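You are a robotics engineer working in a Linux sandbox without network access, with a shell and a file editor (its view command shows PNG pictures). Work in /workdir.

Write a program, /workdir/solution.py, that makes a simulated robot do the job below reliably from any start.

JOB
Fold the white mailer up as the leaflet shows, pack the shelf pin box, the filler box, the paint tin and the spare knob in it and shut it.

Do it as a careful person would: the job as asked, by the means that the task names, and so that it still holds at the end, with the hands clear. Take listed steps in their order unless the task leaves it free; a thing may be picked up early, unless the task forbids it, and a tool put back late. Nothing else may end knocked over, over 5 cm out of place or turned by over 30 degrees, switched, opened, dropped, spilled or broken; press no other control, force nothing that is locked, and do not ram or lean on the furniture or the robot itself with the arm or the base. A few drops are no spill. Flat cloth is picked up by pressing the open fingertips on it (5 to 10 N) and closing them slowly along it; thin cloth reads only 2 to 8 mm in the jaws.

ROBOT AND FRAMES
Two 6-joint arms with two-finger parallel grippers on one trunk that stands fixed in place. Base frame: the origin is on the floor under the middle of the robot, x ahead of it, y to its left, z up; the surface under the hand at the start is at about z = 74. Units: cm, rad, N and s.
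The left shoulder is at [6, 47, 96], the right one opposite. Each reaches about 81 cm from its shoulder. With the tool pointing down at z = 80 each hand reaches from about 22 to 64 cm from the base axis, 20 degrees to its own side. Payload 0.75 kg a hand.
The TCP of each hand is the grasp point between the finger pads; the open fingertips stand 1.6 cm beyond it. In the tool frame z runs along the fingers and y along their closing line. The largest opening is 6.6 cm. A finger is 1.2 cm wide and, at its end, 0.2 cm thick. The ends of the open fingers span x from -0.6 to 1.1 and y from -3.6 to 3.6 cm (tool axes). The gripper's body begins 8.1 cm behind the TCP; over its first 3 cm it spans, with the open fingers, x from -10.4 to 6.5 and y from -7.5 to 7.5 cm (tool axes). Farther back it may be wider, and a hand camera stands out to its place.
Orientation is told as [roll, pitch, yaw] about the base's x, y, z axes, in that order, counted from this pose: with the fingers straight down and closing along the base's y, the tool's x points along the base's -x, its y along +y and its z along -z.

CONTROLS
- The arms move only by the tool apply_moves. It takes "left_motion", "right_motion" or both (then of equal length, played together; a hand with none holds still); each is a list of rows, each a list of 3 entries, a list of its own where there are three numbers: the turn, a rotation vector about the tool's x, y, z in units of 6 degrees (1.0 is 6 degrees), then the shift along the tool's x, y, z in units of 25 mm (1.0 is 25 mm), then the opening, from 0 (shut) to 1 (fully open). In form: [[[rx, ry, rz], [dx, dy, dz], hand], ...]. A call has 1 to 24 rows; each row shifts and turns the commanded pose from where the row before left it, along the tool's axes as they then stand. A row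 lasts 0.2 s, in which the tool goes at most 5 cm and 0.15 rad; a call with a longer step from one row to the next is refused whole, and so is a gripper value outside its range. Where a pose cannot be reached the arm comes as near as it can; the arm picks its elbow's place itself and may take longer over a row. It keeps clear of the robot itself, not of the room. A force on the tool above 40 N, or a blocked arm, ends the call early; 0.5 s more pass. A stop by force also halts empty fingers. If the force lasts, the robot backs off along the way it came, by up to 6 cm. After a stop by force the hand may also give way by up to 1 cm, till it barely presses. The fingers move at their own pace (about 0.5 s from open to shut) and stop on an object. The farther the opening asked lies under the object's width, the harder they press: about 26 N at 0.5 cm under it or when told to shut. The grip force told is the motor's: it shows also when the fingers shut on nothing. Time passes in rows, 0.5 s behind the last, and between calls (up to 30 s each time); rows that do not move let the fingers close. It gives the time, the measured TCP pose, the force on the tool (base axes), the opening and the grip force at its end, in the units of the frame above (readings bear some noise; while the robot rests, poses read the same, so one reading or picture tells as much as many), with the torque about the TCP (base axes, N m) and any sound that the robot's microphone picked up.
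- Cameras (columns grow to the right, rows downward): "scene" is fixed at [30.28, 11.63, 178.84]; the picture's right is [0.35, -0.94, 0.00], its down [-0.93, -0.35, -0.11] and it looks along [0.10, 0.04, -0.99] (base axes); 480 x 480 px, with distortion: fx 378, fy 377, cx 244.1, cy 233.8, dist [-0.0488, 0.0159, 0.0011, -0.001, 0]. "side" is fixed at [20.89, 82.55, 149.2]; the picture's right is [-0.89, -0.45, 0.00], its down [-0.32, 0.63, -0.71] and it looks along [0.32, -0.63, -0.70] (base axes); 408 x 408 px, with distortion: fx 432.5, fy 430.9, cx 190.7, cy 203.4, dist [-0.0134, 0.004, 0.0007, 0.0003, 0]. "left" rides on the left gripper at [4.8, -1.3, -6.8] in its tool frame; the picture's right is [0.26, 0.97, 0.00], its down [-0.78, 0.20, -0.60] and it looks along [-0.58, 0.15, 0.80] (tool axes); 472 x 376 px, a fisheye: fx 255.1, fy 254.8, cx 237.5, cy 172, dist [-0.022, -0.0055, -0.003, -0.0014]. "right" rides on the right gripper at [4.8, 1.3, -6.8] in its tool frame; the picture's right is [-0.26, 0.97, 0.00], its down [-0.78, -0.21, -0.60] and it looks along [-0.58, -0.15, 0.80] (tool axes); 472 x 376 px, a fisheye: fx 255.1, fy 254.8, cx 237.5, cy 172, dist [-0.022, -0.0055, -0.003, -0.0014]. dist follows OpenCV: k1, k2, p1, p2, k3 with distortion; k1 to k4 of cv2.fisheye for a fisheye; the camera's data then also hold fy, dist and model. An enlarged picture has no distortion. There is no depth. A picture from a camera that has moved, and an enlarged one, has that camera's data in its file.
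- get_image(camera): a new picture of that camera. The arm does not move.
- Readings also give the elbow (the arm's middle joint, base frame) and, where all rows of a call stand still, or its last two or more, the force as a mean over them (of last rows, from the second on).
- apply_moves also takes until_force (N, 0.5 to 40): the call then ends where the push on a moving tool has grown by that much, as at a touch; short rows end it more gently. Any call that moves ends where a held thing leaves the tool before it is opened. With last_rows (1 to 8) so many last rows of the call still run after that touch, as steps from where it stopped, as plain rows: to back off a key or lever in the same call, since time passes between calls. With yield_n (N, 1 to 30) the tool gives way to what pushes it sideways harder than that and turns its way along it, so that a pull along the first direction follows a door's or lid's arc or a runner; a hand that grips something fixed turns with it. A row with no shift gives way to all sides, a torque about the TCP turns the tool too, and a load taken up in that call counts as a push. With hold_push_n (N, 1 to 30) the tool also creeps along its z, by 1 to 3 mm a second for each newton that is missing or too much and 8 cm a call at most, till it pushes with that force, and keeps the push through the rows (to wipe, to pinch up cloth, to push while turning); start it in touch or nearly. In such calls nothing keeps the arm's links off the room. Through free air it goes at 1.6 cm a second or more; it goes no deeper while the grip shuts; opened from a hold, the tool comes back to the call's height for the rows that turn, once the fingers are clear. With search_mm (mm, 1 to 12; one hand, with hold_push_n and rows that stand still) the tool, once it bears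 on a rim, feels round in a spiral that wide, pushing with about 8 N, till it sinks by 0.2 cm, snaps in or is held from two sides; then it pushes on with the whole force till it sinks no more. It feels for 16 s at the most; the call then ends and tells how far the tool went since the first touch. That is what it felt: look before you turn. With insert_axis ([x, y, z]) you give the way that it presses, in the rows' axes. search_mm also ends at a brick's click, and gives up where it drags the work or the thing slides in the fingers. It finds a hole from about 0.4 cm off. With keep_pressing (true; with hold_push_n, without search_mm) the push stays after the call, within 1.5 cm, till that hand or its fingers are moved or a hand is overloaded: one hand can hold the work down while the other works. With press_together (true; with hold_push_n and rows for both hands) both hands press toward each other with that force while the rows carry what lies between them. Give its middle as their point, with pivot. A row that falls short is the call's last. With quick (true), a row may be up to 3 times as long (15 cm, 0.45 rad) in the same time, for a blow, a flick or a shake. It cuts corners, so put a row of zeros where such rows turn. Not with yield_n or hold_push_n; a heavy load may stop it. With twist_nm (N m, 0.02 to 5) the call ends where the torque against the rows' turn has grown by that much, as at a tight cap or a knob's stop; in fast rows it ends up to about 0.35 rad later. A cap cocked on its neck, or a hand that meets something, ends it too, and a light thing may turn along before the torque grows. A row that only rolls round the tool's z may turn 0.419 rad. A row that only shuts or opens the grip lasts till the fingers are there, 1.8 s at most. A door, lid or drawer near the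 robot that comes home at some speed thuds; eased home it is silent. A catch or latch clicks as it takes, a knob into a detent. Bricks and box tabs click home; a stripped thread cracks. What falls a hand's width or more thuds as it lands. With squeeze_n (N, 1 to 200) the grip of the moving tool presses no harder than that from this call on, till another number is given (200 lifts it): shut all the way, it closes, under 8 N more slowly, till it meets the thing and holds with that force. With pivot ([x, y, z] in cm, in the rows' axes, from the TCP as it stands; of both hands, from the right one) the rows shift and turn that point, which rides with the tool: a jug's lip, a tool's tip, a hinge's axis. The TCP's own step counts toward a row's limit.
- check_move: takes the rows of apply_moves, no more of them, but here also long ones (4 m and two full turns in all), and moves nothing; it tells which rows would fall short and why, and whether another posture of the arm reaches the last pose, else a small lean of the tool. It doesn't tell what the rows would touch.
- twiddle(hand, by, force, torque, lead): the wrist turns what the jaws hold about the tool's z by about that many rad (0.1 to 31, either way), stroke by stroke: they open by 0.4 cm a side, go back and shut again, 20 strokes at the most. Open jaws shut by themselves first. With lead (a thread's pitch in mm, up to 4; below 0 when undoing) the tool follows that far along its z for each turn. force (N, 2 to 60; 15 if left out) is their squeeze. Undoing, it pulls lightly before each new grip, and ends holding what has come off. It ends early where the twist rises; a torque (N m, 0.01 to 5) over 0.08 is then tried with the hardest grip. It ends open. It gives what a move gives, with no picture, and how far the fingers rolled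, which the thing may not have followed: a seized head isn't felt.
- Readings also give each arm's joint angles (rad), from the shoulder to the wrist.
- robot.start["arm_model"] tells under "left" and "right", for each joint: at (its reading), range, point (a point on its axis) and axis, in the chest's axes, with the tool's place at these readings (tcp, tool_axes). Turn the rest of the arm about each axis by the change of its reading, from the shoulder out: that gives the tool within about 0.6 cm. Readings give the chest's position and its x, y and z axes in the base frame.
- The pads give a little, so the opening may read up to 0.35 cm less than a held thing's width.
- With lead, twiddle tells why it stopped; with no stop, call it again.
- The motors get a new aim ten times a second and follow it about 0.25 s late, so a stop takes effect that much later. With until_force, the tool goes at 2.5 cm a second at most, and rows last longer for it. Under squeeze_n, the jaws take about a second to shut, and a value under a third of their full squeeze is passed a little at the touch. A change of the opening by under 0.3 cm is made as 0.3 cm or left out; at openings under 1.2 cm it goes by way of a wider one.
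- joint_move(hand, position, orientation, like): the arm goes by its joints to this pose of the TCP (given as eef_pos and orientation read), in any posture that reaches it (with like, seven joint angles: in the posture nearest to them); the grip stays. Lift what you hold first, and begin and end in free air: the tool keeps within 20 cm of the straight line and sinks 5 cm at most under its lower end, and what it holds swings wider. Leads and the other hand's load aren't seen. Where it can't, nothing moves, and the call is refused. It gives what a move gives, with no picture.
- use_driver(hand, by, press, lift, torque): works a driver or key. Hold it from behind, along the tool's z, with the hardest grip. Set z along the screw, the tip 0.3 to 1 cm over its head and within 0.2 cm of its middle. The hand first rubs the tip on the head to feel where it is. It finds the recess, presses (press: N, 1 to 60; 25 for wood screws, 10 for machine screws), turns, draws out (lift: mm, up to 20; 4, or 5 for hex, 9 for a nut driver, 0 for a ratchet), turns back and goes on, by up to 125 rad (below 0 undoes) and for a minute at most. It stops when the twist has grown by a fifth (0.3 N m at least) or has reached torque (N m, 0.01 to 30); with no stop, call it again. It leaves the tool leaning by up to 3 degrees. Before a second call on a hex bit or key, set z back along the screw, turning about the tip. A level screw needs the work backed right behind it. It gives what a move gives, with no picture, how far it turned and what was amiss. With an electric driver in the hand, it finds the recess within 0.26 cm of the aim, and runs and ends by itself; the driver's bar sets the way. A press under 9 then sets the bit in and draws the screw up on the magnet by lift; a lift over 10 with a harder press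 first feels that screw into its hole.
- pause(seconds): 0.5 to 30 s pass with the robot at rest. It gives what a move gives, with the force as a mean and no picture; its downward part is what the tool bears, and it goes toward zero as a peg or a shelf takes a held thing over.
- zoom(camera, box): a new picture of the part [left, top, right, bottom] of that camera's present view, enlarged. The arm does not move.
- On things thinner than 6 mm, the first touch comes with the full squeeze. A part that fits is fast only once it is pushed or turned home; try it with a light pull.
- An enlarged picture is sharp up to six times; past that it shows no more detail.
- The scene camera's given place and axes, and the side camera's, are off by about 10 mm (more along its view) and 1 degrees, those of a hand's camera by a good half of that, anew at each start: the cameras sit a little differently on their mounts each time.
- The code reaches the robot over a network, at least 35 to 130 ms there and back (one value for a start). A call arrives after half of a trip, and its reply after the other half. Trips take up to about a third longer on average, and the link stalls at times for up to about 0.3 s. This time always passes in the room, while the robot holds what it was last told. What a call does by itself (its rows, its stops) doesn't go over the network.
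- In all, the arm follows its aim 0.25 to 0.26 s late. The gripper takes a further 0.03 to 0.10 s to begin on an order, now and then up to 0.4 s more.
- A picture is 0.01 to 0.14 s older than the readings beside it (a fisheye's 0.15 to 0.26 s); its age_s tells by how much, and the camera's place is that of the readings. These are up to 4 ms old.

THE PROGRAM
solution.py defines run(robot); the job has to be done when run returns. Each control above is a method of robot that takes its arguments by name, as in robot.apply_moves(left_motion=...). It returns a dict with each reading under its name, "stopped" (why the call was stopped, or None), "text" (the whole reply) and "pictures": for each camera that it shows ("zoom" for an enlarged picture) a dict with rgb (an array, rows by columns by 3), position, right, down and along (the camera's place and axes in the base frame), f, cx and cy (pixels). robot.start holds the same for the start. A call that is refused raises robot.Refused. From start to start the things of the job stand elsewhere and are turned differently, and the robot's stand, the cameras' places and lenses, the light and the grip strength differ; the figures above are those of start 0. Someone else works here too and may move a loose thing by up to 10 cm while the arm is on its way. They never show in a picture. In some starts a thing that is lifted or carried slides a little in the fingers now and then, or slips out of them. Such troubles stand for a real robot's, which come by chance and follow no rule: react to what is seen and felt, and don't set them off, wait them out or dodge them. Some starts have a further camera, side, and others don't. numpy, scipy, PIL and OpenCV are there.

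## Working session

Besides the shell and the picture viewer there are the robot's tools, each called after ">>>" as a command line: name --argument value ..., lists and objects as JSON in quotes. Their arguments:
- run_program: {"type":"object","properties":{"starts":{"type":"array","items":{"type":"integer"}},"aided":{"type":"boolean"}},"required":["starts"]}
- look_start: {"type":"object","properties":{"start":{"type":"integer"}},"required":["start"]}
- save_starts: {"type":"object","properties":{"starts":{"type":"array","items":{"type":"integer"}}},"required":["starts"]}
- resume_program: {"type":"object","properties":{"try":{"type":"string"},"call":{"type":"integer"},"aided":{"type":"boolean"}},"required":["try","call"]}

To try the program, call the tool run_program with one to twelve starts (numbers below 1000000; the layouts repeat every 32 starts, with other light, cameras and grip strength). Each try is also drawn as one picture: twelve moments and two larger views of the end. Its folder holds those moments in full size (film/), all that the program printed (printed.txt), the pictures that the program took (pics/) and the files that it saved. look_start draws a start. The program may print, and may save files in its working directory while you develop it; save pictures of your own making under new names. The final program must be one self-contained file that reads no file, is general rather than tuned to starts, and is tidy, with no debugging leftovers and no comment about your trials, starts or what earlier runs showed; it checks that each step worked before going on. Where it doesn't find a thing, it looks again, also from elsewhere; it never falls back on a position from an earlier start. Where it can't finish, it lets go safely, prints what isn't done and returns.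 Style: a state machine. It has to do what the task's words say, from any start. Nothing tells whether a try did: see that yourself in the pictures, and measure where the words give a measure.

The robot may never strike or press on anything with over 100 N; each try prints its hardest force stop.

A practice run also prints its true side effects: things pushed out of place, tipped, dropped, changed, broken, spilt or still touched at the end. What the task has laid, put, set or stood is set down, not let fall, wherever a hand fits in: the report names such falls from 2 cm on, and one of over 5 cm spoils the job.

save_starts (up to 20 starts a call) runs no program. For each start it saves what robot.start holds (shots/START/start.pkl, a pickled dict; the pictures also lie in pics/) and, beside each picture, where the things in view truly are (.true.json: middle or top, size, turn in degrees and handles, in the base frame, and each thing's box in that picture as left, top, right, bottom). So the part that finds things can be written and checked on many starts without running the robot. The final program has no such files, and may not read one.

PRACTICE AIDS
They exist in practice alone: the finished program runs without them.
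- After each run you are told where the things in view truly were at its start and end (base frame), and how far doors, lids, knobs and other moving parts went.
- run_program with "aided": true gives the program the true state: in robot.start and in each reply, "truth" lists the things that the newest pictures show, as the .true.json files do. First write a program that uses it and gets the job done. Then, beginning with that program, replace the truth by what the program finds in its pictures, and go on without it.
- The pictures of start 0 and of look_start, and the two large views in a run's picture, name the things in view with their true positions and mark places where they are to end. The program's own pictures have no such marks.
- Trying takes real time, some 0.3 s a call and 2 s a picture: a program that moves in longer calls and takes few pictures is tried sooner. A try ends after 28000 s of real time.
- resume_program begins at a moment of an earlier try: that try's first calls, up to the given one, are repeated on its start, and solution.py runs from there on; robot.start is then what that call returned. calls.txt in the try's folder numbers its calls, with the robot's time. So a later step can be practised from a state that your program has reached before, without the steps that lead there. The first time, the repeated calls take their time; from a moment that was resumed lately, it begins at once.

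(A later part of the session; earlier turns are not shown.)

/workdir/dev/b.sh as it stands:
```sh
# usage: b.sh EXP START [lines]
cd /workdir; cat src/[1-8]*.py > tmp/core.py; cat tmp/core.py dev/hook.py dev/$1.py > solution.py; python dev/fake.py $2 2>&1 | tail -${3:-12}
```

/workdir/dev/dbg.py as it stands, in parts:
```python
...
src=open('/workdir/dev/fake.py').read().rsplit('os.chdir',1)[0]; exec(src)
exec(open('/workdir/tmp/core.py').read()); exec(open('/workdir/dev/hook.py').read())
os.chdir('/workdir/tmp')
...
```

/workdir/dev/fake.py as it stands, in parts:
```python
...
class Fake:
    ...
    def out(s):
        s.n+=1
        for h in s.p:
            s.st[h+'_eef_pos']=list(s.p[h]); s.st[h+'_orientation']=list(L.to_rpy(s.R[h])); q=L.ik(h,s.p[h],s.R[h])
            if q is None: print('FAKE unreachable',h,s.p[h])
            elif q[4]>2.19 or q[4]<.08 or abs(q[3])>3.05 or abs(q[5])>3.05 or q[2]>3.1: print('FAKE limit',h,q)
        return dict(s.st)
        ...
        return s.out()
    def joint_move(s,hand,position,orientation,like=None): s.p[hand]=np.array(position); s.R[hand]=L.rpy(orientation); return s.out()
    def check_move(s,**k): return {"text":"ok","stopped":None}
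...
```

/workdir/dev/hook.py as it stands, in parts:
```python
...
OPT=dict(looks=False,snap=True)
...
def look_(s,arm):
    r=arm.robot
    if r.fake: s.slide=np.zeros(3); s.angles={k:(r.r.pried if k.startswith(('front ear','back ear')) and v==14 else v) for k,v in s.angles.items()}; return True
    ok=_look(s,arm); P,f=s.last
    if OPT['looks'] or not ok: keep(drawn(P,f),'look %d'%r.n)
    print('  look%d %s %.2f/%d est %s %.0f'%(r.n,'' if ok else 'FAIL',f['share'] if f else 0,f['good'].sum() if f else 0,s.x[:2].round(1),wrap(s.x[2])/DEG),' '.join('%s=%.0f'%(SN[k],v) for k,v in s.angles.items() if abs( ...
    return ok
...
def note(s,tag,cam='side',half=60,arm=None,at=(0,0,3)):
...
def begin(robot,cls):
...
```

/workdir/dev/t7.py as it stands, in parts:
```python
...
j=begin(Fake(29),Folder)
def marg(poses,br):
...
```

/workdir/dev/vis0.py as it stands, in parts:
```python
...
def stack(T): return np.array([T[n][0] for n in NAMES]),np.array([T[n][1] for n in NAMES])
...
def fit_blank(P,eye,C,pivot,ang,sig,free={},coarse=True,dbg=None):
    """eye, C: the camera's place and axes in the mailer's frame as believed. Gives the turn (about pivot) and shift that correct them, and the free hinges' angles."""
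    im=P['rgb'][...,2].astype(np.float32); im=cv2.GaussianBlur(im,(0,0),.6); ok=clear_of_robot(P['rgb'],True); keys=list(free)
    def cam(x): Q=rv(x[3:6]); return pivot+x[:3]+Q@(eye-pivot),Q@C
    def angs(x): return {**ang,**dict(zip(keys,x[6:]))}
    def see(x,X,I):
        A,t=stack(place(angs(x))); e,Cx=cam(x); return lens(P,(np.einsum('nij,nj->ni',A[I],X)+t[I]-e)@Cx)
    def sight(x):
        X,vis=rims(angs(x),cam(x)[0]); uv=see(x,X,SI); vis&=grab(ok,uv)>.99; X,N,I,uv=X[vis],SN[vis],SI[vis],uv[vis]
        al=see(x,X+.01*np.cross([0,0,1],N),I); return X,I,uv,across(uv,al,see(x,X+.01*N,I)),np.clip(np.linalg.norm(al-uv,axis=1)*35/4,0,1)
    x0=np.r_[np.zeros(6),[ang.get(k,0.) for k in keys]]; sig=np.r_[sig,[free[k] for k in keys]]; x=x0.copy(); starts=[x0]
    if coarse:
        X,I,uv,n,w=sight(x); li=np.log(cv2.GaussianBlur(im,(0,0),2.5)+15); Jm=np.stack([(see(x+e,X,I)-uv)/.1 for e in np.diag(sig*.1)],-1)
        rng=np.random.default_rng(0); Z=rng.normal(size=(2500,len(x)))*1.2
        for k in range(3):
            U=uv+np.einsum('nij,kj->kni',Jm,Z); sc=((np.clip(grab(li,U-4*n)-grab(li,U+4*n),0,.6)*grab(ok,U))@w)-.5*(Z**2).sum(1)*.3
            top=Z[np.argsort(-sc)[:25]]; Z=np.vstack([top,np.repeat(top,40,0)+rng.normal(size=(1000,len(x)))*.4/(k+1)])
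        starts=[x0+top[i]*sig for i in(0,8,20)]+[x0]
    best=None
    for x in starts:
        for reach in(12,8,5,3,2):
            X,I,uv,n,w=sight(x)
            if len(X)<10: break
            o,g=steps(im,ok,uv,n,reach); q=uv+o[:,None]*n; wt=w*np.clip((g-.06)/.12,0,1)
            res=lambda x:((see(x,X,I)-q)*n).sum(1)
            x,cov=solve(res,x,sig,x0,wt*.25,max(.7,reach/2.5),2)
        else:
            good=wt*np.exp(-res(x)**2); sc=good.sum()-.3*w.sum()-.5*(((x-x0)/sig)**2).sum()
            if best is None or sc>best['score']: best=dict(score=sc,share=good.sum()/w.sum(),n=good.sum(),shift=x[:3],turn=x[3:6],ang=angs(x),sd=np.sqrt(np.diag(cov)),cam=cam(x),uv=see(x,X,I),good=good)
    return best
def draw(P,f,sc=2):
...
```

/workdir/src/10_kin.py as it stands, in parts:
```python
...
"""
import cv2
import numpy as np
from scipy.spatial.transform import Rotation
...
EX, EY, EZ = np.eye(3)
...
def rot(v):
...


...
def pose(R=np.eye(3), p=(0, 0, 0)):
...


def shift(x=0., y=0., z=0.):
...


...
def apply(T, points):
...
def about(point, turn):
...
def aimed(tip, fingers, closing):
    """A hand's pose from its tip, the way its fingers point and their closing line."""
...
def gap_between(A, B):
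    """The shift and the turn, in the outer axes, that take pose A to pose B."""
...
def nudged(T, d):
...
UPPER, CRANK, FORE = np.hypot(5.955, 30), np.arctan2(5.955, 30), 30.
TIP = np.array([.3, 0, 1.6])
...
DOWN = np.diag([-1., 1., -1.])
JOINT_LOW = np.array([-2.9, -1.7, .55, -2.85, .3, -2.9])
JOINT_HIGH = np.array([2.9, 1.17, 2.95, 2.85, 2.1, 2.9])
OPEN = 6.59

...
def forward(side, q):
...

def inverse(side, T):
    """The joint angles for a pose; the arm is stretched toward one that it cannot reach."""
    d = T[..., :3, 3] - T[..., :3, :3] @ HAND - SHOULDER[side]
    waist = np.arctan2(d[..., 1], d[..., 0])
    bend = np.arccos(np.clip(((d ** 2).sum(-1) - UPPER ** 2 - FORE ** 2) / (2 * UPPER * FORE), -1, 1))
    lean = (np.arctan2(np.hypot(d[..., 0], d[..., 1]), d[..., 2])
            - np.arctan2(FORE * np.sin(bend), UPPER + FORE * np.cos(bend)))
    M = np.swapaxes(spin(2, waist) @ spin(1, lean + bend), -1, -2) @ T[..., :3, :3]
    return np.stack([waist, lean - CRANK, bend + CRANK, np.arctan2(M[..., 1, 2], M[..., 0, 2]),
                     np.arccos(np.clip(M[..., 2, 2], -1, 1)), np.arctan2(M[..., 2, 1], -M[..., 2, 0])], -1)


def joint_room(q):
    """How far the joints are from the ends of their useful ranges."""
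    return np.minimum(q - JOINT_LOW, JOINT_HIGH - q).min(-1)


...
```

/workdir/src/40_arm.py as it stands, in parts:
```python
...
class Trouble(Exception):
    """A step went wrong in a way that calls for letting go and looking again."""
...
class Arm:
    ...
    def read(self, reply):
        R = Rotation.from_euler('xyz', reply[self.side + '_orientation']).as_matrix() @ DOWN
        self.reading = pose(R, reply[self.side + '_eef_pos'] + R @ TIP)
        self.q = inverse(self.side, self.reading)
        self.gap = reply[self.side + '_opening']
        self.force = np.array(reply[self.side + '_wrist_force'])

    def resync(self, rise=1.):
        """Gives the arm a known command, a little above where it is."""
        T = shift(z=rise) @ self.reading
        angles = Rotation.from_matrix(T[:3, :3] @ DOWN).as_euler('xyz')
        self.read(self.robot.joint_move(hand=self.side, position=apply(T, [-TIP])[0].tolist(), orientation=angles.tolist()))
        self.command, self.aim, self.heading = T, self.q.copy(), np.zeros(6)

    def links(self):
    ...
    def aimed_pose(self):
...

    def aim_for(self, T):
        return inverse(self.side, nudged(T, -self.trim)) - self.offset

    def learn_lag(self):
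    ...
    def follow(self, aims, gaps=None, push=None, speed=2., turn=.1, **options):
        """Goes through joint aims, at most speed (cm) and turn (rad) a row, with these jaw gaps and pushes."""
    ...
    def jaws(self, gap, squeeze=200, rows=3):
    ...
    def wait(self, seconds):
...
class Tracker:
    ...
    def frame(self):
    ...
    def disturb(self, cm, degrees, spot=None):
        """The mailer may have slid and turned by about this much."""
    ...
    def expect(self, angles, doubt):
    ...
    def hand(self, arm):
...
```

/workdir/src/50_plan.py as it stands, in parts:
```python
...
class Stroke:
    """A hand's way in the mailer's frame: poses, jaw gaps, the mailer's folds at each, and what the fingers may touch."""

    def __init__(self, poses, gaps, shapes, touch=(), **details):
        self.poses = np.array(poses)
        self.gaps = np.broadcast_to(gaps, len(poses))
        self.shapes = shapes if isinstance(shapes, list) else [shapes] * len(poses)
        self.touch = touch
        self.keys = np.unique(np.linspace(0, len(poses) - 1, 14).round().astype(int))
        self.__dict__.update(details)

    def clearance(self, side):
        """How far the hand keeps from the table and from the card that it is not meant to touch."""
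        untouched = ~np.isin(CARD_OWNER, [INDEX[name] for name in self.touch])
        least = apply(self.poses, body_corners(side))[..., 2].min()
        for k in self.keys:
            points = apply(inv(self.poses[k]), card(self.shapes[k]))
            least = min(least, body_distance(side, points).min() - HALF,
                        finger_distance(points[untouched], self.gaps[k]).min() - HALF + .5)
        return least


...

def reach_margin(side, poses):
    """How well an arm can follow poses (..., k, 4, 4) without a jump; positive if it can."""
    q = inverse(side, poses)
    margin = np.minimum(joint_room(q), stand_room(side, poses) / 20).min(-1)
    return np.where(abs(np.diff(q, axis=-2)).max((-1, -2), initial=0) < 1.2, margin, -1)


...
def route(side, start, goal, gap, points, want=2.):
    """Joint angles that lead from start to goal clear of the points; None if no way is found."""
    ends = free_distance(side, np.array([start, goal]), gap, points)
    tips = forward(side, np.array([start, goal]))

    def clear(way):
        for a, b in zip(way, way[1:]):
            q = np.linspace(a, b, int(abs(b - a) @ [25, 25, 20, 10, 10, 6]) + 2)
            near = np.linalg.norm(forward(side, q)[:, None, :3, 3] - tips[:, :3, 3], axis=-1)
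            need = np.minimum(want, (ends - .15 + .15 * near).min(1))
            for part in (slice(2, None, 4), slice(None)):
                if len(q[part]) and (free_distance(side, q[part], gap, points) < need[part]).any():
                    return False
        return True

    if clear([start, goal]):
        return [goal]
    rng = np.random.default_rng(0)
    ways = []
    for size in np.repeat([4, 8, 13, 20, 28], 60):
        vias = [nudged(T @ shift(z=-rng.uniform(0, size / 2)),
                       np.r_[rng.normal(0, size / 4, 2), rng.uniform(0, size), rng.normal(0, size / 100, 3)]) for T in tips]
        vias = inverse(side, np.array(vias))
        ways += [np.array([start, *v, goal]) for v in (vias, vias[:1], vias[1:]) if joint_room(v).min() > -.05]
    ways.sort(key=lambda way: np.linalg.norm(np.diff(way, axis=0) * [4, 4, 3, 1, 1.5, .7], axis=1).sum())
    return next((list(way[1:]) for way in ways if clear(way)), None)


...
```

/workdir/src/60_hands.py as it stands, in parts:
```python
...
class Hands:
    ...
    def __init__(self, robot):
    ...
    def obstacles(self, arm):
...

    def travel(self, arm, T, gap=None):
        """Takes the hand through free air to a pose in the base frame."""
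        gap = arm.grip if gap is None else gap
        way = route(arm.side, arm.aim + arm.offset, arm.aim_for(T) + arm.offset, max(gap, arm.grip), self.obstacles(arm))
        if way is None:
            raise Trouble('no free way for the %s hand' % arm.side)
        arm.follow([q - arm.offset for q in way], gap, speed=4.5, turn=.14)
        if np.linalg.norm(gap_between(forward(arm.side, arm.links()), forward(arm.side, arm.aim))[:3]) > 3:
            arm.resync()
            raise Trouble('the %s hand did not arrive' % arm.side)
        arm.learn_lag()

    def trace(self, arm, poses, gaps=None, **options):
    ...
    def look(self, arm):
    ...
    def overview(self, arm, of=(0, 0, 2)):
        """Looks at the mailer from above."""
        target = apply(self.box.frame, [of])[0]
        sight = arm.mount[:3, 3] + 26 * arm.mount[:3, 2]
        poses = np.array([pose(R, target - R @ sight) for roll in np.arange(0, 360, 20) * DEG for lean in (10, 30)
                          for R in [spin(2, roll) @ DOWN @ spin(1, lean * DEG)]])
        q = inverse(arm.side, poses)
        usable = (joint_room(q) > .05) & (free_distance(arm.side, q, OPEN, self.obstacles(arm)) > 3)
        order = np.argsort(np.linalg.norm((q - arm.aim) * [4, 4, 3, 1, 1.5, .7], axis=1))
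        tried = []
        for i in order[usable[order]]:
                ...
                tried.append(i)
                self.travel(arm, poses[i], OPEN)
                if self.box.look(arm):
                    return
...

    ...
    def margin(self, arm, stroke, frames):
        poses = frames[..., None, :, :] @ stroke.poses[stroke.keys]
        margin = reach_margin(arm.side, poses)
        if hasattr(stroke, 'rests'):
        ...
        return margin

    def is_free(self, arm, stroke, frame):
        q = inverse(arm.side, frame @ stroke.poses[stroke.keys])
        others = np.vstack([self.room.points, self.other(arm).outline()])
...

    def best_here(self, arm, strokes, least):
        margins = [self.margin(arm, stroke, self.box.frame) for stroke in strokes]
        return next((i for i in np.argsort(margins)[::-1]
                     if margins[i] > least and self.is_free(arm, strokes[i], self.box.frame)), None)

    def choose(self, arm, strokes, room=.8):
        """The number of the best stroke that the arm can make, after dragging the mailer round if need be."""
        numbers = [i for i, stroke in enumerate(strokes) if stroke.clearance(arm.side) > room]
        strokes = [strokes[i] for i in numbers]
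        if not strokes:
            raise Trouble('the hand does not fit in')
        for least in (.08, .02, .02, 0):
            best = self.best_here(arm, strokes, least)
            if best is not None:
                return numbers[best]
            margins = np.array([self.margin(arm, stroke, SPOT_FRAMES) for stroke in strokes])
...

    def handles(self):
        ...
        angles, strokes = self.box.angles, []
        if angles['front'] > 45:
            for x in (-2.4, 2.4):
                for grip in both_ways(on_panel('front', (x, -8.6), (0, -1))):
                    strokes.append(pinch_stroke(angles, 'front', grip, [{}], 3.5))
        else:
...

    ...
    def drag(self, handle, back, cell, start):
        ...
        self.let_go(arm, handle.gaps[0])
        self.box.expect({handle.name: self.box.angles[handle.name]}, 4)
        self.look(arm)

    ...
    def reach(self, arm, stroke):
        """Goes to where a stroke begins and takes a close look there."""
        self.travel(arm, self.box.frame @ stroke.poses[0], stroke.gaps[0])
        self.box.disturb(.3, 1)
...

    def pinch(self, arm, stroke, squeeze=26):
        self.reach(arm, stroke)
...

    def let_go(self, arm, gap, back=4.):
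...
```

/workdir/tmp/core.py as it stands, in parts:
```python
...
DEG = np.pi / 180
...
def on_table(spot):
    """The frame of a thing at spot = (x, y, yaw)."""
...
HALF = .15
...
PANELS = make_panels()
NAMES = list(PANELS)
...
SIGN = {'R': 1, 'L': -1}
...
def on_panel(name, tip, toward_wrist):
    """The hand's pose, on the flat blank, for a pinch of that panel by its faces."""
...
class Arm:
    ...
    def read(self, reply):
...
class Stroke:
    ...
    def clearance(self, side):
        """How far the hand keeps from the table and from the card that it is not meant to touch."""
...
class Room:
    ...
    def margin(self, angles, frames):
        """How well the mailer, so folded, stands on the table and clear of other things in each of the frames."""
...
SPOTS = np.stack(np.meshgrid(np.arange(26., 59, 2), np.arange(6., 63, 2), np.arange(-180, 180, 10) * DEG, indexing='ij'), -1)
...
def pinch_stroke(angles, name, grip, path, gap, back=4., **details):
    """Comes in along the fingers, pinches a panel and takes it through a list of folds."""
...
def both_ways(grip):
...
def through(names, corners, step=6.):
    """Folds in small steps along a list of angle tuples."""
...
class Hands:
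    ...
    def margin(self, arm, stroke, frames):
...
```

View /workdir/tmp/a.png

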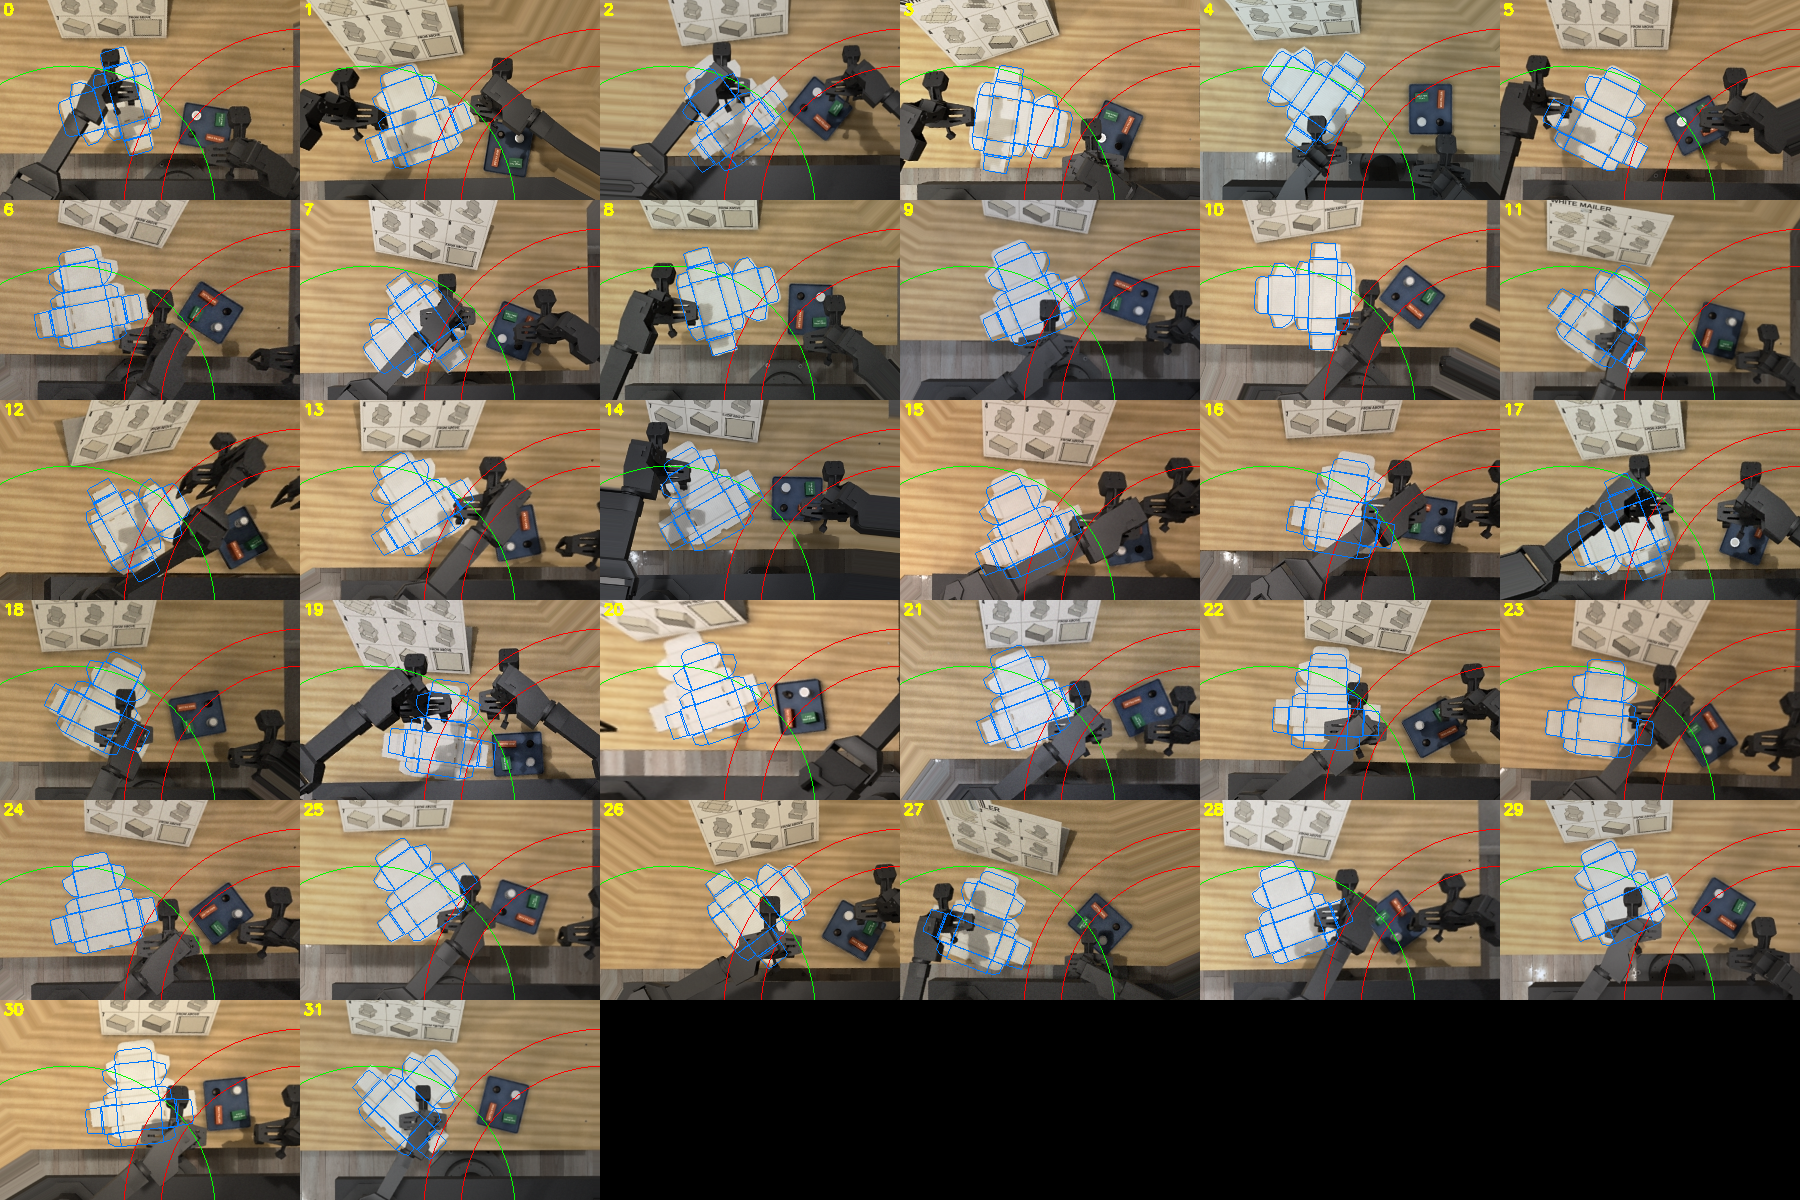

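```bash
cd /workdir && cat > dev/t8.py <<'EOF'
__name__='x'
exec(open('/workdir/dev/t7.py').read())
SP=SPOTS[::2,::2]; FR=on_table(SP)
def sv2(s,tag,st):
    c0=s.clearance('left')
    if c0<.7: return
    out=[]
    for br in(1,-1):
        m=marg(FR[...,None,:,:]@s.poses[s.keys],br); ms=np.where(st>0,m,-1); ok=(ms>.1).sum((0,1))
        if ok.sum()>3: print(tag,'b%+d'%br,'c%.1f'%c0,'%.2f'%ms.max(),'%4d'%ok.sum(),''.join('.' if k==0 else '+' if k<5 else '#' for k in ok))
print(' '*37+'-180     -90      0        90')
for n in 'R':
    ear='back ear '+n; sx=SIGN[n]
    for name,a0,P,lams in(('1st60',{ear:22},[(0,52),(15,55),(60,55)],(60,70,80)),('1st75',{ear:22},[(0,52),(15,58),(75,58)],(55,65,75)),('1st92',{ear:22},[(0,52),(15,60),(92,60)],(55,65,75)),
                     ('2nd35',{ear:30,'back':35},[(35,32),(60,25),(92,8),(123,3)],(40,47)),('2nd50',{ear:33,'back':52},[(52,33),(60,25),(92,8),(123,3)],(40,47,54))):
      for lam in lams:
        j.box.angles={**dict.fromkeys(NAMES[1:],0.),'front':88,**a0}; st=j.room.margin(j.box.angles,FR)
        path=through(('back',ear),P)
        for f,g in enumerate(both_ways(on_panel(ear,(sx*11.3,8.5),(sx*np.sin(lam*DEG),np.cos(lam*DEG))))):
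            sv2(pinch_stroke(j.box.angles,ear,g,path,5.8),'%s %s l%d f%d'%(n,name,lam,f),st)
EOF
python dev/t8.py
```

```text
begin TRUE [46.4, 25.6, 74.1] -66 
                                     -180     -90      0        90
R 1st60 l60 f0 b+1 c2.9 0.31   84 ...++#####..........+###++..........
R 1st60 l60 f0 b-1 c2.9 0.23   64 .....+##++...............+#####.....
R 1st60 l60 f1 b+1 c2.9 0.36  184 .....#####..........+##########.....
R 1st60 l60 f1 b-1 c2.9 0.18   19 ...++#+#++..........................
R 1st60 l70 f0 b+1 c2.9 0.34   83 ...+######++..........++............
R 1st60 l70 f0 b-1 c2.9 0.25   89 ....######................+####.....
R 1st60 l70 f1 b+1 c2.9 0.32  169 .....######+...........#+######.....
R 1st60 l70 f1 b-1 c2.9 0.28   50 ...++#####+.........................
R 1st60 l80 f0 b+1 c2.3 0.36   92 ..+++#######+.......................
R 1st60 l80 f0 b-1 c2.3 0.30  108 ...+#######+...............+####....
R 1st60 l80 f1 b+1 c1.0 0.37  179 ...++#######+.............######....
R 1st60 l80 f1 b-1 c1.0 0.33   83 ..+########+........................
R 1st75 l55 f0 b+1 c2.5 0.18   24 ......++##..........++++............
R 1st75 l55 f0 b-1 c2.5 0.13    4 ...........................++.......
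R 1st75 l55 f1 b+1 c2.9 0.22   75 ......+++#...........+##+####++.....
R 1st75 l65 f0 b+1 c1.8 0.22   19 .....++++#+.........................
R 1st75 l65 f0 b-1 c1.8 0.14   10 .....+++++...................+......
R 1st75 l65 f1 b+1 c1.7 0.21   61 .....++#+#+...............####+.....
R 1st75 l75 f0 b+1 c1.5 0.22   23 ......+++##+........................
R 1st75 l75 f0 b-1 c1.5 0.22   29 ......####+...................+.....
R 2nd35 l40 f0 b-1 c1.4 0.28   77 ....#####+...............++####.....
R 2nd35 l47 f0 b-1 c2.3 0.40  114 ....######...............+#####+....
R 2nd50 l40 f0 b-1 c1.4 0.36  238 ....#######+.............#######+...
R 2nd50 l47 f0 b-1 c2.3 0.47  301 ....########+............########...
R 2nd50 l54 f0 b-1 c1.8 0.51  327 ....########+............+#######...
```

```bash
cd /workdir && sed -n 1,96p dev/lib1.py
```

```text
class Bot3(Bot2):
    def setup(s):
        s.init(); s.M=mframe(s); s.ang={n:0. for n in NAMES}; s.e={h:np.zeros(6) for h in s.p}; s.seen={h:False for h in s.p}
        s.mount={h:find_mount(s.r.start['pictures'][h],h,s.r.start[h+'_opening']) for h in s.p}
    def true(s,h):
        R=rv(s.e[h][3:])@s.R[h]; return s.M.inv(s.p[h]+s.R[h]@[0,0,1.6]+s.e[h][:3]-R@[0,0,1.6]),s.M.A.T@R
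    def tips(s,h):
        p,R=s.true(h); o=s.last[h+'_opening']/2; return p+R@[TIPX,-o,1.6],p+R@[TIPX,o,1.6]
    def want(s,h,tip,R,y=0.):
        R=s.M.A@R; Rr=rv(-s.e[h][3:])@R; return s.M.p(tip)-R@[TIPX,y,0]-s.e[h][:3]-Rr@[0,0,1.6],Rr
    def look(s,h,free={},tag='',show=True,say=True):
        P=s.pic(h); p,R=s.true(h); mp,mA,_=s.mount[h]
        f=fit_blank(P,p+R@mp,R@mA,p+R@[0,0,1.6],s.ang,np.r_[[.6]*3,[(1.5 if s.seen[h] else 3)*D]*3],free)
        if f and f['share']>.5:
            s.e[h]=np.r_[s.e[h][:3]+s.M.A@f['shift'],logr(rv(s.M.A@f['turn'])@rv(s.e[h][3:]))]; s.ang=f['ang']; s.seen[h]=True
        if show: keep(dict(rgb=draw(P,f,1)[...,::-1]) if f else P,tag)
        if say: print('  look',tag,'%.2f'%f['share'] if f else None,*s.tips(h),{k:round(s.ang.get(k,0)) for k in free},'F',s.F[h],'g',s.last[h+'_grasp_force'],end=' '); angles(s)
    def at(s,h,tip,R,g=None,y=0.,**kw): return s.to(h,*s.want(h,tip,R,y),g,**kw)
TN={'front':'front wall','back':'back wall','lid':'lid','tuck':'tuck flap'}
for s_,w_ in(('L','left'),('R','right')):
    TN.update({'earF'+s_:w_+' front ear','earB'+s_:w_+' back ear','wing'+s_:w_+' lid wing','outer'+s_:w_+' outer wall','top'+s_:w_+' wall top','inner'+s_:w_+' inner wall'})
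def cheat(b,pose=True):
    if pose: b.M=mframe(b)
    for k,v in TN.items():
        t=b.truth.get('white mailer '+v)
        if t: b.ang[k]=t['now']
def onpanel(b,name,pt,ang=None):
    A,t=place({**b.ang,**(ang or {})})[name]; return A@np.array(pt,float)+t,A
def hinge(b,name):
    A,t=place(b.ang)[PAN[name]['parent']]; return A@PAN[name]['at']+t,A@PAN[name]['axis']
def flipto(b,h,R):
    c=[R,R@Rz(np.pi)]; q=[ik(h,*b.want(h,[0,0,3],r)) for r in c]; return c[int(np.argmin([9 if x is None else abs(x[5]) for x in q]))]
def lift1(b,h,name,along,W,t1=40,sq=11,pu=12,flip=None,tilt=2.8,hold=0):
    cheat(b); P=PAN[name]; out=P['out']; ax=P['axis']; w0=b.ang[name]*D; back=min(6.55-W*(np.cos(w0)-.096*np.sin(w0))-.15-np.sin(w0),2.2)
    A=P['at']+ax*along-out*back; A[2]=.3
    R=rv(-ax*tilt*D)@frame([0,0,-1],-out); R=flipto(b,h,R) if flip is None else R@Rz(np.pi*flip); sd=-np.sign(R[:,1]@out); iA=int(sd>0)
    b.glide(h,*b.want(h,A+[0,0,6],R,3.3*sd),1); b.learn(h); b.look(h,show=False,say=False); aim=A.copy()
    for k in range(4):
        b.at(h,aim+[0,0,1.2],R,1,3.3*sd)
        if k==0: b.learn(h); b.look(h,show=False,say=False); e=b.e[h].copy()
        e1=b.e[h]; b.e[h]=e; b.at(h,aim+[0,0,1.2],R,1,3.3*sd)
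        b.push[h]=np.array([0,0,-pu]); b.at(h,aim,R,1,3.3*sd,v=.3); b.e[h]=e1; b.look(h,show=False,say=False); T=b.tips(h); d=T[iA]-A; b.push[h]=np.zeros(3)
        print('   land out %.2f along %.2f zA %.2f zB %.2f F %.0f'%(d@out,d@ax,T[iA][2],T[1-iA][2],b.F[h][2]))
        if abs(d@out)<.12 and abs(d@ax)<.25 and T[1-iA][2]<.13 or w0>.06 and abs(d@out)<.3 and abs(d@ax)<.3 or k==3: break
        aim-=d*[.8,.8,0]; b.e[h]=e
    b.push[h]=np.array([0,0,-pu]); b.frozen=True
    b.move(kw=dict(squeeze_n=sq),**{h:[(None,None,.4)]*5}); b.look(h,show=False,say=False); o=b.last[h+'_opening']/2; T=b.tips(h)
    print('   shut A %.2f zB %.2f op %.2f'%((T[iA]-P['at'])@out,T[1-iA][2],2*o))
    p,R=b.dp[h].copy(),b.dR[h].copy(); C=p+R@[TIPX,o*sd,1.6]; wa=b.M.A@ax
    b.move(w=.1,**{h:[(C+rv(wa*t*D)@(p-C)+[0,0,.15*np.sin(t*D)],rv(wa*t*D)@R,None) for t in np.r_[2,np.linspace(6,t1,int(t1/5))]]})
    if hold: b.take(b.r.pause(seconds=hold))
    b.look(h,show=False,say=False); T=b.tips(h); angles(b,'lifted A %.2f op %.2f F %.0f'%((T[iA]-P['at'])@out,b.last[h+'_opening'],b.F[h][2]))
    b.push[h]=np.zeros(3); b.frozen=False; p,R=b.dp[h].copy(),b.dR[h].copy()
    b.move(kw=dict(squeeze_n=200),**{h:[(p+[0,0,.3],R,1),(None,None,1),(p+[0,0,3]-R[:,2]*2,R,1)]}); b.pic(h); cheat(b); angles(b,'rest')
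    return b.M.A.T@R
def lift(b,h,name,along,W,goal=22,**k):
    for i in range(8):
        R=lift1(b,h,name,along,W,t1=22 if b.ang[name]<2.5 else 38,**k)
        if b.ang[name]>goal: return R
    raise SystemExit("NO LIFT")
def astride(b,h,name,along,t,s=3.3,flip=0,lean=0):
    c,ax=hinge(b,name); A=place(b.ang)[PAN[name]['parent']][0]; u=rv(ax*t*D)@A@PAN[name]['out']; n=np.cross(ax,u)
    R=frame(rv(n*lean*D)@-u,n)@Rz(np.pi*flip); return c+ax*along+u*s,R
def turn(b,h,name,d,w=.1,up=0.):
    c,ax=hinge(b,name); p,R=b.dp[h].copy(),b.dR[h].copy(); C=b.M.p(c)-b.e[h][:3]; wa=rv(-b.e[h][3:])@b.M.A@ax; n=int(abs(d)/5)+1
    tp,tR=b.true(h); C=b.p[h]+b.R[h]@tR.T@(c-tp)
    b.move(w=w,**{h:[(C+rv(wa*t*D)@(p-C)+[0,0,up],rv(wa*t*D)@R,None) for t in np.arange(1,n+1)*d/n]}); cheat(b); angles(b,'turned F %s'%b.F[h])
def pinch(b,h,tip,R,g=.45,back=3.5,sq=10,free={},show=True):
    b.glide(h,*b.want(h,tip-R[:,2]*back+[0,0,1.5],R),g); b.learn(h); b.look(h,free,show=False,say=False)
    b.move(**{h:[(*b.want(h,tip-R[:,2]*back,R),g),(*b.want(h,tip,R),g)]},v=1.5); b.look(h,free,'over',show=show)
    b.move(kw=dict(squeeze_n=sq),**{h:[(None,None,0)]*6}); cheat(b); angles(b,'pinched %.2f'%b.last[h+'_opening'])
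def letgo(b,h,g=.6,back=0):
    b.move(kw=dict(squeeze_n=200),**{h:[(None,None,g)]*3+[(b.dp[h]-b.dR[h][:,2]*back,None,g)]*(back>0)}); cheat(b); angles(b,'opened')
def _resume(s,robot):
    r=robot.start
    if 'left_eef_pos' not in r: r=robot.pause(seconds=.5)
    s.r=robot; s.n=0; s.truth={}; s.take(r); s.cp={h:s.p[h].copy() for h in s.p}; s.cR={h:s.R[h].copy() for h in s.p}; s.g={h:min(1,r[h+'_opening']/6.59) for h in s.p}
    s.dp=dict(s.cp); s.dR=dict(s.cR); s.dirn={h:np.zeros(6) for h in s.p}; s.bias={h:np.zeros(6) for h in s.p}; s.push={h:np.zeros(3) for h in s.p}
    s.init(); s.move(kw=dict(squeeze_n=200),**{h:[(None,None,1)]*3 for h in s.p}); s.pic('scene')
    s.mount={h:find_mount(s.pic(h),h,s.last[h+'_opening']) for h in s.p}; s.ang={n:0. for n in NAMES}; cheat(s)
    s.e={h:np.zeros(6) for h in s.p}; s.seen={h:False for h in s.p}
Bot3.resume=_resume
def H(R=np.eye(3),t=(0,0,0)): M=np.eye(4); M[:3,:3]=R; M[:3,3]=t; return M
def about(c,v): R=rv(v); return H(R,np.array(c)-R@c)
def PH_(name,**ang): return H(*place(ang)[name])
def carry(b,h,Ts,v=2.5,w=.1,g=None):
    """rigid motions, in the mailer's frame, of the tool as it stands"""
    tp,tR=b.true(h); C=H(b.R[h],b.p[h])@np.linalg.inv(H(tR,tp)); X=np.linalg.inv(C)@H(b.dR[h],b.dp[h])
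    Y=[C@T@X for T in Ts]; b.move(v=v,w=w,**{h:[(y[:3,3],y[:3,:3],g) for y in Y]})
def shift(b,h,c,yaw):
    cheat(b); d=b.M.inv(np.array([*c,74.])); a=wrap(yaw*D-np.arctan2(b.M.A[1,0],b.M.A[0,0]))
    n=int(max(np.linalg.norm(d)/2,abs(a)/.08))+1; carry(b,h,[H(Rz(a*k/n),d*k/n+[0,0,.15*(k<n)]) for k in range(1,n+1)]); b.pic(h); cheat(b); angles(b,'shifted')
def allang(b,tag=''):
    b.pic('scene'); cheat(b); t=b.truth['white mailer']; print(tag,t['centre'],t['yaw'],t['tilt'],{k:round(v) for k,v in b.ang.items() if abs(v)>1.5},'t',b.last.get('time',''))
def snap(b,tag='',cam='side',half=70):
    P=b.pic(cam); keep(b.pic(cam,box=boxat(P,b.M.p(0,0,6),half)),tag)
```

```bash
cd /workdir && python - <<'EOF'
import re
def sub(f,a,b,c=1):
    s=open(f).read(); assert a in s,(f,a); open(f,'w').write(s.replace(a,b) if c==0 else s.replace(a,b,c))
K='src/10_kin.py'
sub(K,'''def inverse(side, T):
    """The joint angles for a pose; the arm is stretched toward one that it cannot reach."""''','''def inverse(side, T, wrist=1):
    """The joint angles for a pose, with the wrist bent down (1) or up (-1); the arm is stretched toward one too far."""''')
sub(K,'''    return np.stack([waist, lean - CRANK, bend + CRANK, np.arctan2(M[..., 1, 2], M[..., 0, 2]),
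                     np.arccos(np.clip(M[..., 2, 2], -1, 1)), np.arctan2(M[..., 2, 1], -M[..., 2, 0])], -1)''',
'''    return np.stack([waist, lean - CRANK, bend + CRANK, np.arctan2(wrist * M[..., 1, 2], wrist * M[..., 0, 2]),
                     wrist * np.arccos(np.clip(M[..., 2, 2], -1, 1)),
                     np.arctan2(wrist * M[..., 2, 1], -wrist * M[..., 2, 0])], -1)''')
sub(K,"JOINT_LOW = np.array([-2.9, -1.7, .55, -2.85, .3, -2.9])","JOINT_LOW = np.array([-2.9, -1.7, .55, -2.85, -1.72, -2.9])")
sub(K,"OPEN = 6.59","STRAIGHT = .3    # a wrist bent by less cannot follow a path\nOPEN = 6.59")
sub(K,"return np.minimum(q - JOINT_LOW, JOINT_HIGH - q).min(-1)","return np.minimum(np.minimum(q - JOINT_LOW, JOINT_HIGH - q).min(-1), abs(q[..., 4]) - STRAIGHT)")
A='src/40_arm.py'
sub(A,"        self.q = inverse(self.side, self.reading)\n","        self.wrist = 1 if reply[self.side + '_joint angles'][5] > 0 else -1\n        self.q = inverse(self.side, self.reading, self.wrist)\n")
sub(A,'''    def resync(self, rise=1.):
        """Gives the arm a known command, a little above where it is."""
        T = shift(z=rise) @ self.reading
        angles = Rotation.from_matrix(T[:3, :3] @ DOWN).as_euler('xyz')
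        self.read(self.robot.joint_move(hand=self.side, position=apply(T, [-TIP])[0].tolist(), orientation=angles.tolist()))
        self.command, self.aim, self.heading = T, self.q.copy(), np.zeros(6)
''','''    def swing(self, q):
        """Goes by the joints, which also gives the arm a known command."""
        T = forward(self.side, q)
        angles = Rotation.from_matrix(T[:3, :3] @ DOWN).as_euler('xyz')
        self.read(self.robot.joint_move(hand=self.side, position=apply(T, [-TIP])[0].tolist(),
                                        orientation=angles.tolist(), like=np.insert(q, 2, 0).tolist()))
        self.command, self.aim, self.heading, self.bias = T, self.q.copy(), np.zeros(6), np.zeros(6)

    def resync(self):
        self.swing(inverse(self.side, shift(z=1) @ self.reading, self.wrist))

    def cross(self, q, gap):
        """Goes to joint angles through free air, swinging where the wrist passes its straight position."""
        if q[4] * self.aim[4] < 0:
            near, far = (self.aim + (q - self.aim) * np.clip((s * STRAIGHT * self.wrist - self.aim[4]) / (q[4] - self.aim[4]), 0, 1)
                         for s in (1, -1))
            self.follow([near], gap, speed=4.5, turn=.14)
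            self.swing(far)
        self.follow([q], gap, speed=4.5, turn=.14)
''')
sub(A,'''    def aim_for(self, T):
        return inverse(self.side, nudged(T, -self.trim)) - self.offset''','''    def aim_for(self, T, wrist=None):
        return inverse(self.side, nudged(T, -self.trim), wrist or self.wrist) - self.offset''')
P='src/50_plan.py'
sub(P,'''def reach_margin(side, poses):''','''def reach_margin(side, poses, wrist):''')
sub(P,"    q = inverse(side, poses)\n    margin","    q = inverse(side, poses, wrist)\n    margin")
sub(P,'''        vias = inverse(side, np.array(vias))
''','''        vias = np.array([inverse(side, T, np.sign(q[4])) for T, q in zip(vias, (start, goal))])
''')
sub(P,'''            need = np.minimum(want, (ends - .15 + .15 * near).min(1))
''','''            need = np.minimum(want, (ends - .15 + .15 * near).min(1)) + 3 * (abs(q[:, 4]) < STRAIGHT - .1)
''')
sub(P,'''    def __init__(self, poses, gaps, shapes, touch=(), **details):
''','''    def __init__(self, poses, gaps, shapes, touch=(), **details):
        self.wrist = 1
''')
sub(P,'''    def clearance(self, side):''','''    def other_wrist(self):
        twin = copy.copy(self)
        twin.wrist = -self.wrist
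        return twin

    def clearance(self, side):''')
sub(K,"import cv2\n","import copy\n\nimport cv2\n")
H='src/60_hands.py'
sub(H,"def travel(self, arm, T, gap=None):","def travel(self, arm, T, gap=None, wrist=None):")
sub(H,"arm.aim_for(T) + arm.offset, max(gap, arm.grip), self.obstacles(arm))","arm.aim_for(T, wrist) + arm.offset, max(gap, arm.grip), self.obstacles(arm))")
sub(H,"        arm.follow([q - arm.offset for q in way], gap, speed=4.5, turn=.14)\n","        for q in way:\n            arm.cross(q - arm.offset, gap)\n")
sub(H,"self.travel(arm, poses[i], OPEN)","self.travel(arm, poses[i], OPEN, 1)")
sub(H,"margin = reach_margin(arm.side, poses)","margin = reach_margin(arm.side, poses, stroke.wrist)")
sub(H,"q = inverse(arm.side, frame @ stroke.poses[stroke.keys])","q = inverse(arm.side, frame @ stroke.poses[stroke.keys], stroke.wrist)")
sub(H,'''        return next((i for i in np.argsort(margins)[::-1]
                     if margins[i] > least and self.is_free(arm, strokes[i], self.box.frame)), None)''','''        order = np.argsort([-min(m, .4) - .15 * (stroke.wrist == arm.wrist) for m, stroke in zip(margins, strokes)])
        return next((strokes[i] for i in order if margins[i] > least and self.is_free(arm, strokes[i], self.box.frame)), None)''')
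sub(H,'''        """The number of the best stroke that the arm can make, after dragging the mailer round if need be."""
        numbers = [i for i, stroke in enumerate(strokes) if stroke.clearance(arm.side) > room]
        strokes = [strokes[i] for i in numbers]
        if not strokes:
            raise Trouble('the hand does not fit in')
''','''        """The best stroke that the arm can make, after dragging the mailer round if need be."""
        strokes = [stroke for stroke in strokes if stroke.clearance(arm.side) > room]
        if not strokes:
            raise Trouble('the hand does not fit in')
        strokes += [stroke.other_wrist() for stroke in strokes]
''')
sub(H,"return numbers[best]","return best")
sub(H,"self.travel(arm, self.box.frame @ stroke.poses[0], stroke.gaps[0])","self.travel(arm, self.box.frame @ stroke.poses[0], stroke.gaps[0], stroke.wrist)")
sub(H,"        if angles['front'] > 45:\n","        if angles['front'] > 19:\n")
sub(H,"strokes.append(pinch_stroke(angles, 'front', grip, [{}], 3.5))","strokes.append(pinch_stroke(angles, 'front', grip, [{'front': max(angles['front'], 48)}], 5.8 - 2.3 * (angles['front'] > 45)))")
sub(H,"self.box.expect({handle.name: self.box.angles[handle.name]}, 4)","self.box.expect({handle.name: max(self.box.angles[handle.name], 24)}, 4)")
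F='dev/fake.py'
sub(F,"def joint_move(s,hand,position,orientation,like=None): ","def joint_move(s,hand,position,orientation,like=None): s.st[hand+'_joint angles']=like; ")
sub(F,"elif q[4]>2.19 or q[4]<.08 or abs(q[3])>3.05 or abs(q[5])>3.05 or q[2]>3.1:","elif s.st[h+'_joint angles'][5]>0 and (q[4]>2.19 or q[4]<.08 or abs(q[3])>3.05 or abs(q[5])>3.05 or q[2]>3.1):")
EOF
cat > src/70_fold.py <<'EOF'


# ---------------------------------------------------------------- folding

def slanted(sx, sy, degrees):
    return sx * np.sin(degrees * DEG), sy * np.cos(degrees * DEG)


class Folder(Hands):

    def pry_strokes(self, name, length, places):
        """One fingertip presses behind a crease while the other lifts the panel's edge off the table."""
        panel, strokes, leans = PANELS[name], [], (0, 0, 10, 20, 30, 40)
        for place in places:
            heel = np.where(panel.out, panel.crease - (OPEN - length) * .55 * panel.out, [place, place, 2 * HALF])
            flat = about(heel, -2.8 * DEG * panel.axis) @ aimed(heel + panel.out * OPEN / 2, -EZ, panel.out)
            shapes = [{**self.box.angles, name: lean} for lean in leans]
            for T in both_ways(flat):
                poses = [shift(z=3 * (k == 0)) @ about(heel, panel.axis * lean * DEG) @ T for k, lean in enumerate(leans)]
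                strokes.append(Stroke(poses, OPEN, shapes, (name, panel.parent), name=name, rests=[heel, heel + 7 * panel.out]))
        return strokes

    def land(self, arm, T, out, push, tolerance):
        """Sets the fingertips down, again and again until they stand where they should."""
        for _ in range(3):
            self.trace(arm, [shift(z=1.2) @ T], push=0)
            self.trace(arm, [T], push=push, speed=.3)
            arm.learn_lag()
            self.look(arm)
            miss = gap_between(T, self.box.hand(arm))
            print('    miss out %.2f along %.2f z %.2f tilt %.1f F %s' % (miss[:3] @ out, miss[:3] @ np.cross(out, EZ), miss[2], miss[3:] @ np.cross(out, EZ) / DEG, arm.force.round()))
            if abs(miss[:3] @ out) < tolerance and np.linalg.norm(miss[:2]) < .5:
                return

    def pry(self, stroke):
        arm, panel, box = self.left, PANELS[stroke.name], self.box
        before = box.angles[stroke.name]
        self.reach(arm, stroke)
        self.land(arm, stroke.poses[1], panel.out, PUSH, .15 if before < 3 else .3)
        arm.leaning = True
        arm.jaws(2.6, SQUEEZE, 5)
        self.note('shut')
        T = arm.aimed_pose()
        heel = apply(T, [[0, -arm.gap / 2 * np.sign(stroke.poses[1, :3, 1] @ panel.out), 0]])[0]
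        leans = np.r_[2, np.linspace(6, LEAN, 7)] * DEG
        arm.trace([shift(z=.15 * np.sin(a)) @ about(heel, box.frame[:3, :3] @ panel.axis * a) @ T for a in leans],
                  push=np.interp(leans / DEG, [15, 30], [PUSH, PUSH2]))
        arm.wait(2)
        self.note('lifted')
        arm.push, arm.leaning = 0., False
        T = arm.aimed_pose()
        arm.trace([shift(z=.3) @ T] * 2 + [shift(z=3) @ T @ shift(z=-2)], OPEN, squeeze_n=200)
        box.disturb(1, 4)
        box.expect({stroke.name: max(before, 12)}, 9)
        self.look(arm)

    def bend_strokes(self, name, grips, names, corners, rest, gap):
        """Pinches a panel, takes creases through the corners' angles and eases them back to where they will rest."""
        there = through(names, corners)
        back = [step for step in there[::-1] if step[names[0]] > max(rest[0], corners[0][0]) - 3]
        return [pinch_stroke(self.box.angles, name, way, there + back, gap, peak=2 + len(there), rest=dict(zip(names, rest)))
                for grip in grips for way in both_ways(grip)]

    def bend(self, stroke, push=6):
        arm, box = self.left, self.box
        self.pinch(arm, stroke, push=push)
        self.note('pinched')
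        self.trace(arm, stroke.poses[2:stroke.peak], push=push)
        arm.wait(5)
        self.note('peak')
        if hasattr(stroke, 'beyond'):
            return self.bear_down(stroke)
        self.trace(arm, stroke.poses[stroke.peak:], push=push / 2)
        self.let_go(arm, stroke.gaps[0])
        box.disturb(1, 5)
        box.expect(stroke.rest, 8)
        self.look(arm)

    def front_strokes(self):
        start = max(48, self.box.angles['front'])
        grips = [on_panel('front', (x, -9.3), (0, -1)) for x in (-2.4, 2.4)]
        return self.bend_strokes('front', grips, ['front'], [(start,), (147,)], [87], 5.8 if start < 50 else 4)

    def back_strokes(self, n):
        ear, angles = 'back ear ' + n, self.box.angles
        if angles['back'] < 30:
            corners, rest, slants = [(angles['back'], 52), (angles['back'] + 10, 54), (66, 54)], (39, 31), (60, 70)
        else:
            corners, rest, slants = [(angles['back'], angles[ear]), (65, 22), (92, 8), (123, 3)], (88, 25), (47,)
        grips = [on_panel(ear, (SIGN[n] * 11.3, 8.5), slanted(SIGN[n], 1, slant)) for slant in slants]
        strokes = self.bend_strokes(ear, grips, ['back', ear], corners, rest, 5.8 if angles['back'] < 30 else 4)
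        for stroke in strokes if rest[0] > 80 else ():
            stroke.beyond = 'back'
        return strokes

    def bear_down(self, stroke):
        arm, box = self.left, self.box
        outer = -np.sign(stroke.grip[2, 1])
        held, crease = stroke.poses[stroke.peak - 1], PANELS[stroke.beyond]
        def bearing(angle, gap):
            tip = apply(about(crease.crease, crease.axis * (angle - 123) * DEG), [held[:3, 3]])[0]
            return pose(rot(-crease.axis * (angle - 123) * .5 * DEG) @ held[:3, :3], tip) @ shift(y=-outer * gap / 2)
        steps = [(123, .3), (126, .8), (129, 1.5), (133, 2.3), (137, 3.1), (141, 3.9), (145, 4.5), (149, 5), (153, 5)]
        self.trace(arm, [bearing(*s) for s in steps[:4]], [g for _, g in steps[:4]], push=3, speed=.5, squeeze_n=200)
        self.note('opened')
        self.trace(arm, [bearing(*s) for s in steps[4:]], [g for _, g in steps[4:]], push=3, speed=.5)
        arm.wait(5)
        self.note('borne')
        back = [(a, 5) for a in range(145, 80, -8)]
        self.trace(arm, [bearing(*s) for s in back], push=0, speed=1)
        self.note('back')
        self.let_go(arm, 5)
        box.disturb(1.5, 6)
        box.expect(stroke.rest, 10)
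        self.look(arm)
EOF
python - <<'EOF'
def sub(f,a,b,c=1):
    s=open(f).read(); assert a in s,(f,a); open(f,'w').write(s.replace(a,b,c))
H='/workdir/src/60_hands.py'
sub(H,"def pinch(self, arm, stroke, squeeze=26):","def pinch(self, arm, stroke, squeeze=26, push=0):")
sub('/workdir/dev/hook.py',"""s.angles={k:(r.r.pried if k.startswith(('front ear','back ear')) and v==14 else v) for k,v in s.angles.items()}""","""s.angles={k:(r.r.pried if v==12 else v) for k,v in s.angles.items()}""")
EOF
cat > dev/e2.py <<'EOF'
PUSH,PUSH2,SQUEEZE,LEAN=12,8,10,38
def lift(j,opts,goal=20):
    for k in range(7):
        best=max(opts,key=j.box.angles.get)
        if j.box.angles[best]>goal: return best
        S=[s for e in([best] if j.box.angles[best]>3 else opts) for s in j.pry_strokes(e,*opts[e])]
        s=j.choose(j.left,S); print('pry',s.name); OPT['snap']=k==0; j.pry(s); OPT['snap']=True
    raise Trouble('no lift')
def run(robot):
    j=begin(robot,Folder); OPT['looks']=True; j.overview(j.left); OPT['looks']=False
    lift(j,{'front':(5.8,(-2.4,2.4))}); j.bend(j.choose(j.left,j.front_strokes()))
    ear=lift(j,{'back ear '+n:(5.05,(7.8,)) for n in 'LR'})
    for k in range(2): j.bend(j.choose(j.left,j.back_strokes(ear[-1])))
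    OPT['looks']=True; j.overview(j.left)
EOF
time sh dev/b.sh e2 29 20
```

```text
begin TRUE [46.4, 25.6, 74.1] -66 
pry front
    miss out 0.53 along 0.75 z -0.89 tilt 1.0 F [-0. -0.  1.]
    miss out 0.00 along 0.00 z -0.00 tilt 0.0 F [-0. -0.  1.]
drag by front to [ 46.  26. -30.]
pry back ear L
    miss out 1.31 along -0.33 z -1.41 tilt 2.7 F [-0. -0.  1.]
    miss out 0.00 along -0.00 z -0.00 tilt 0.0 F [-0. -0.  1.]
drag by front to [ 42.  34. -80.]
FAKE ok 73 calls 88.00000000000071
real	0m24.554s
user	0m22.873s
sys	0m1.914s
```

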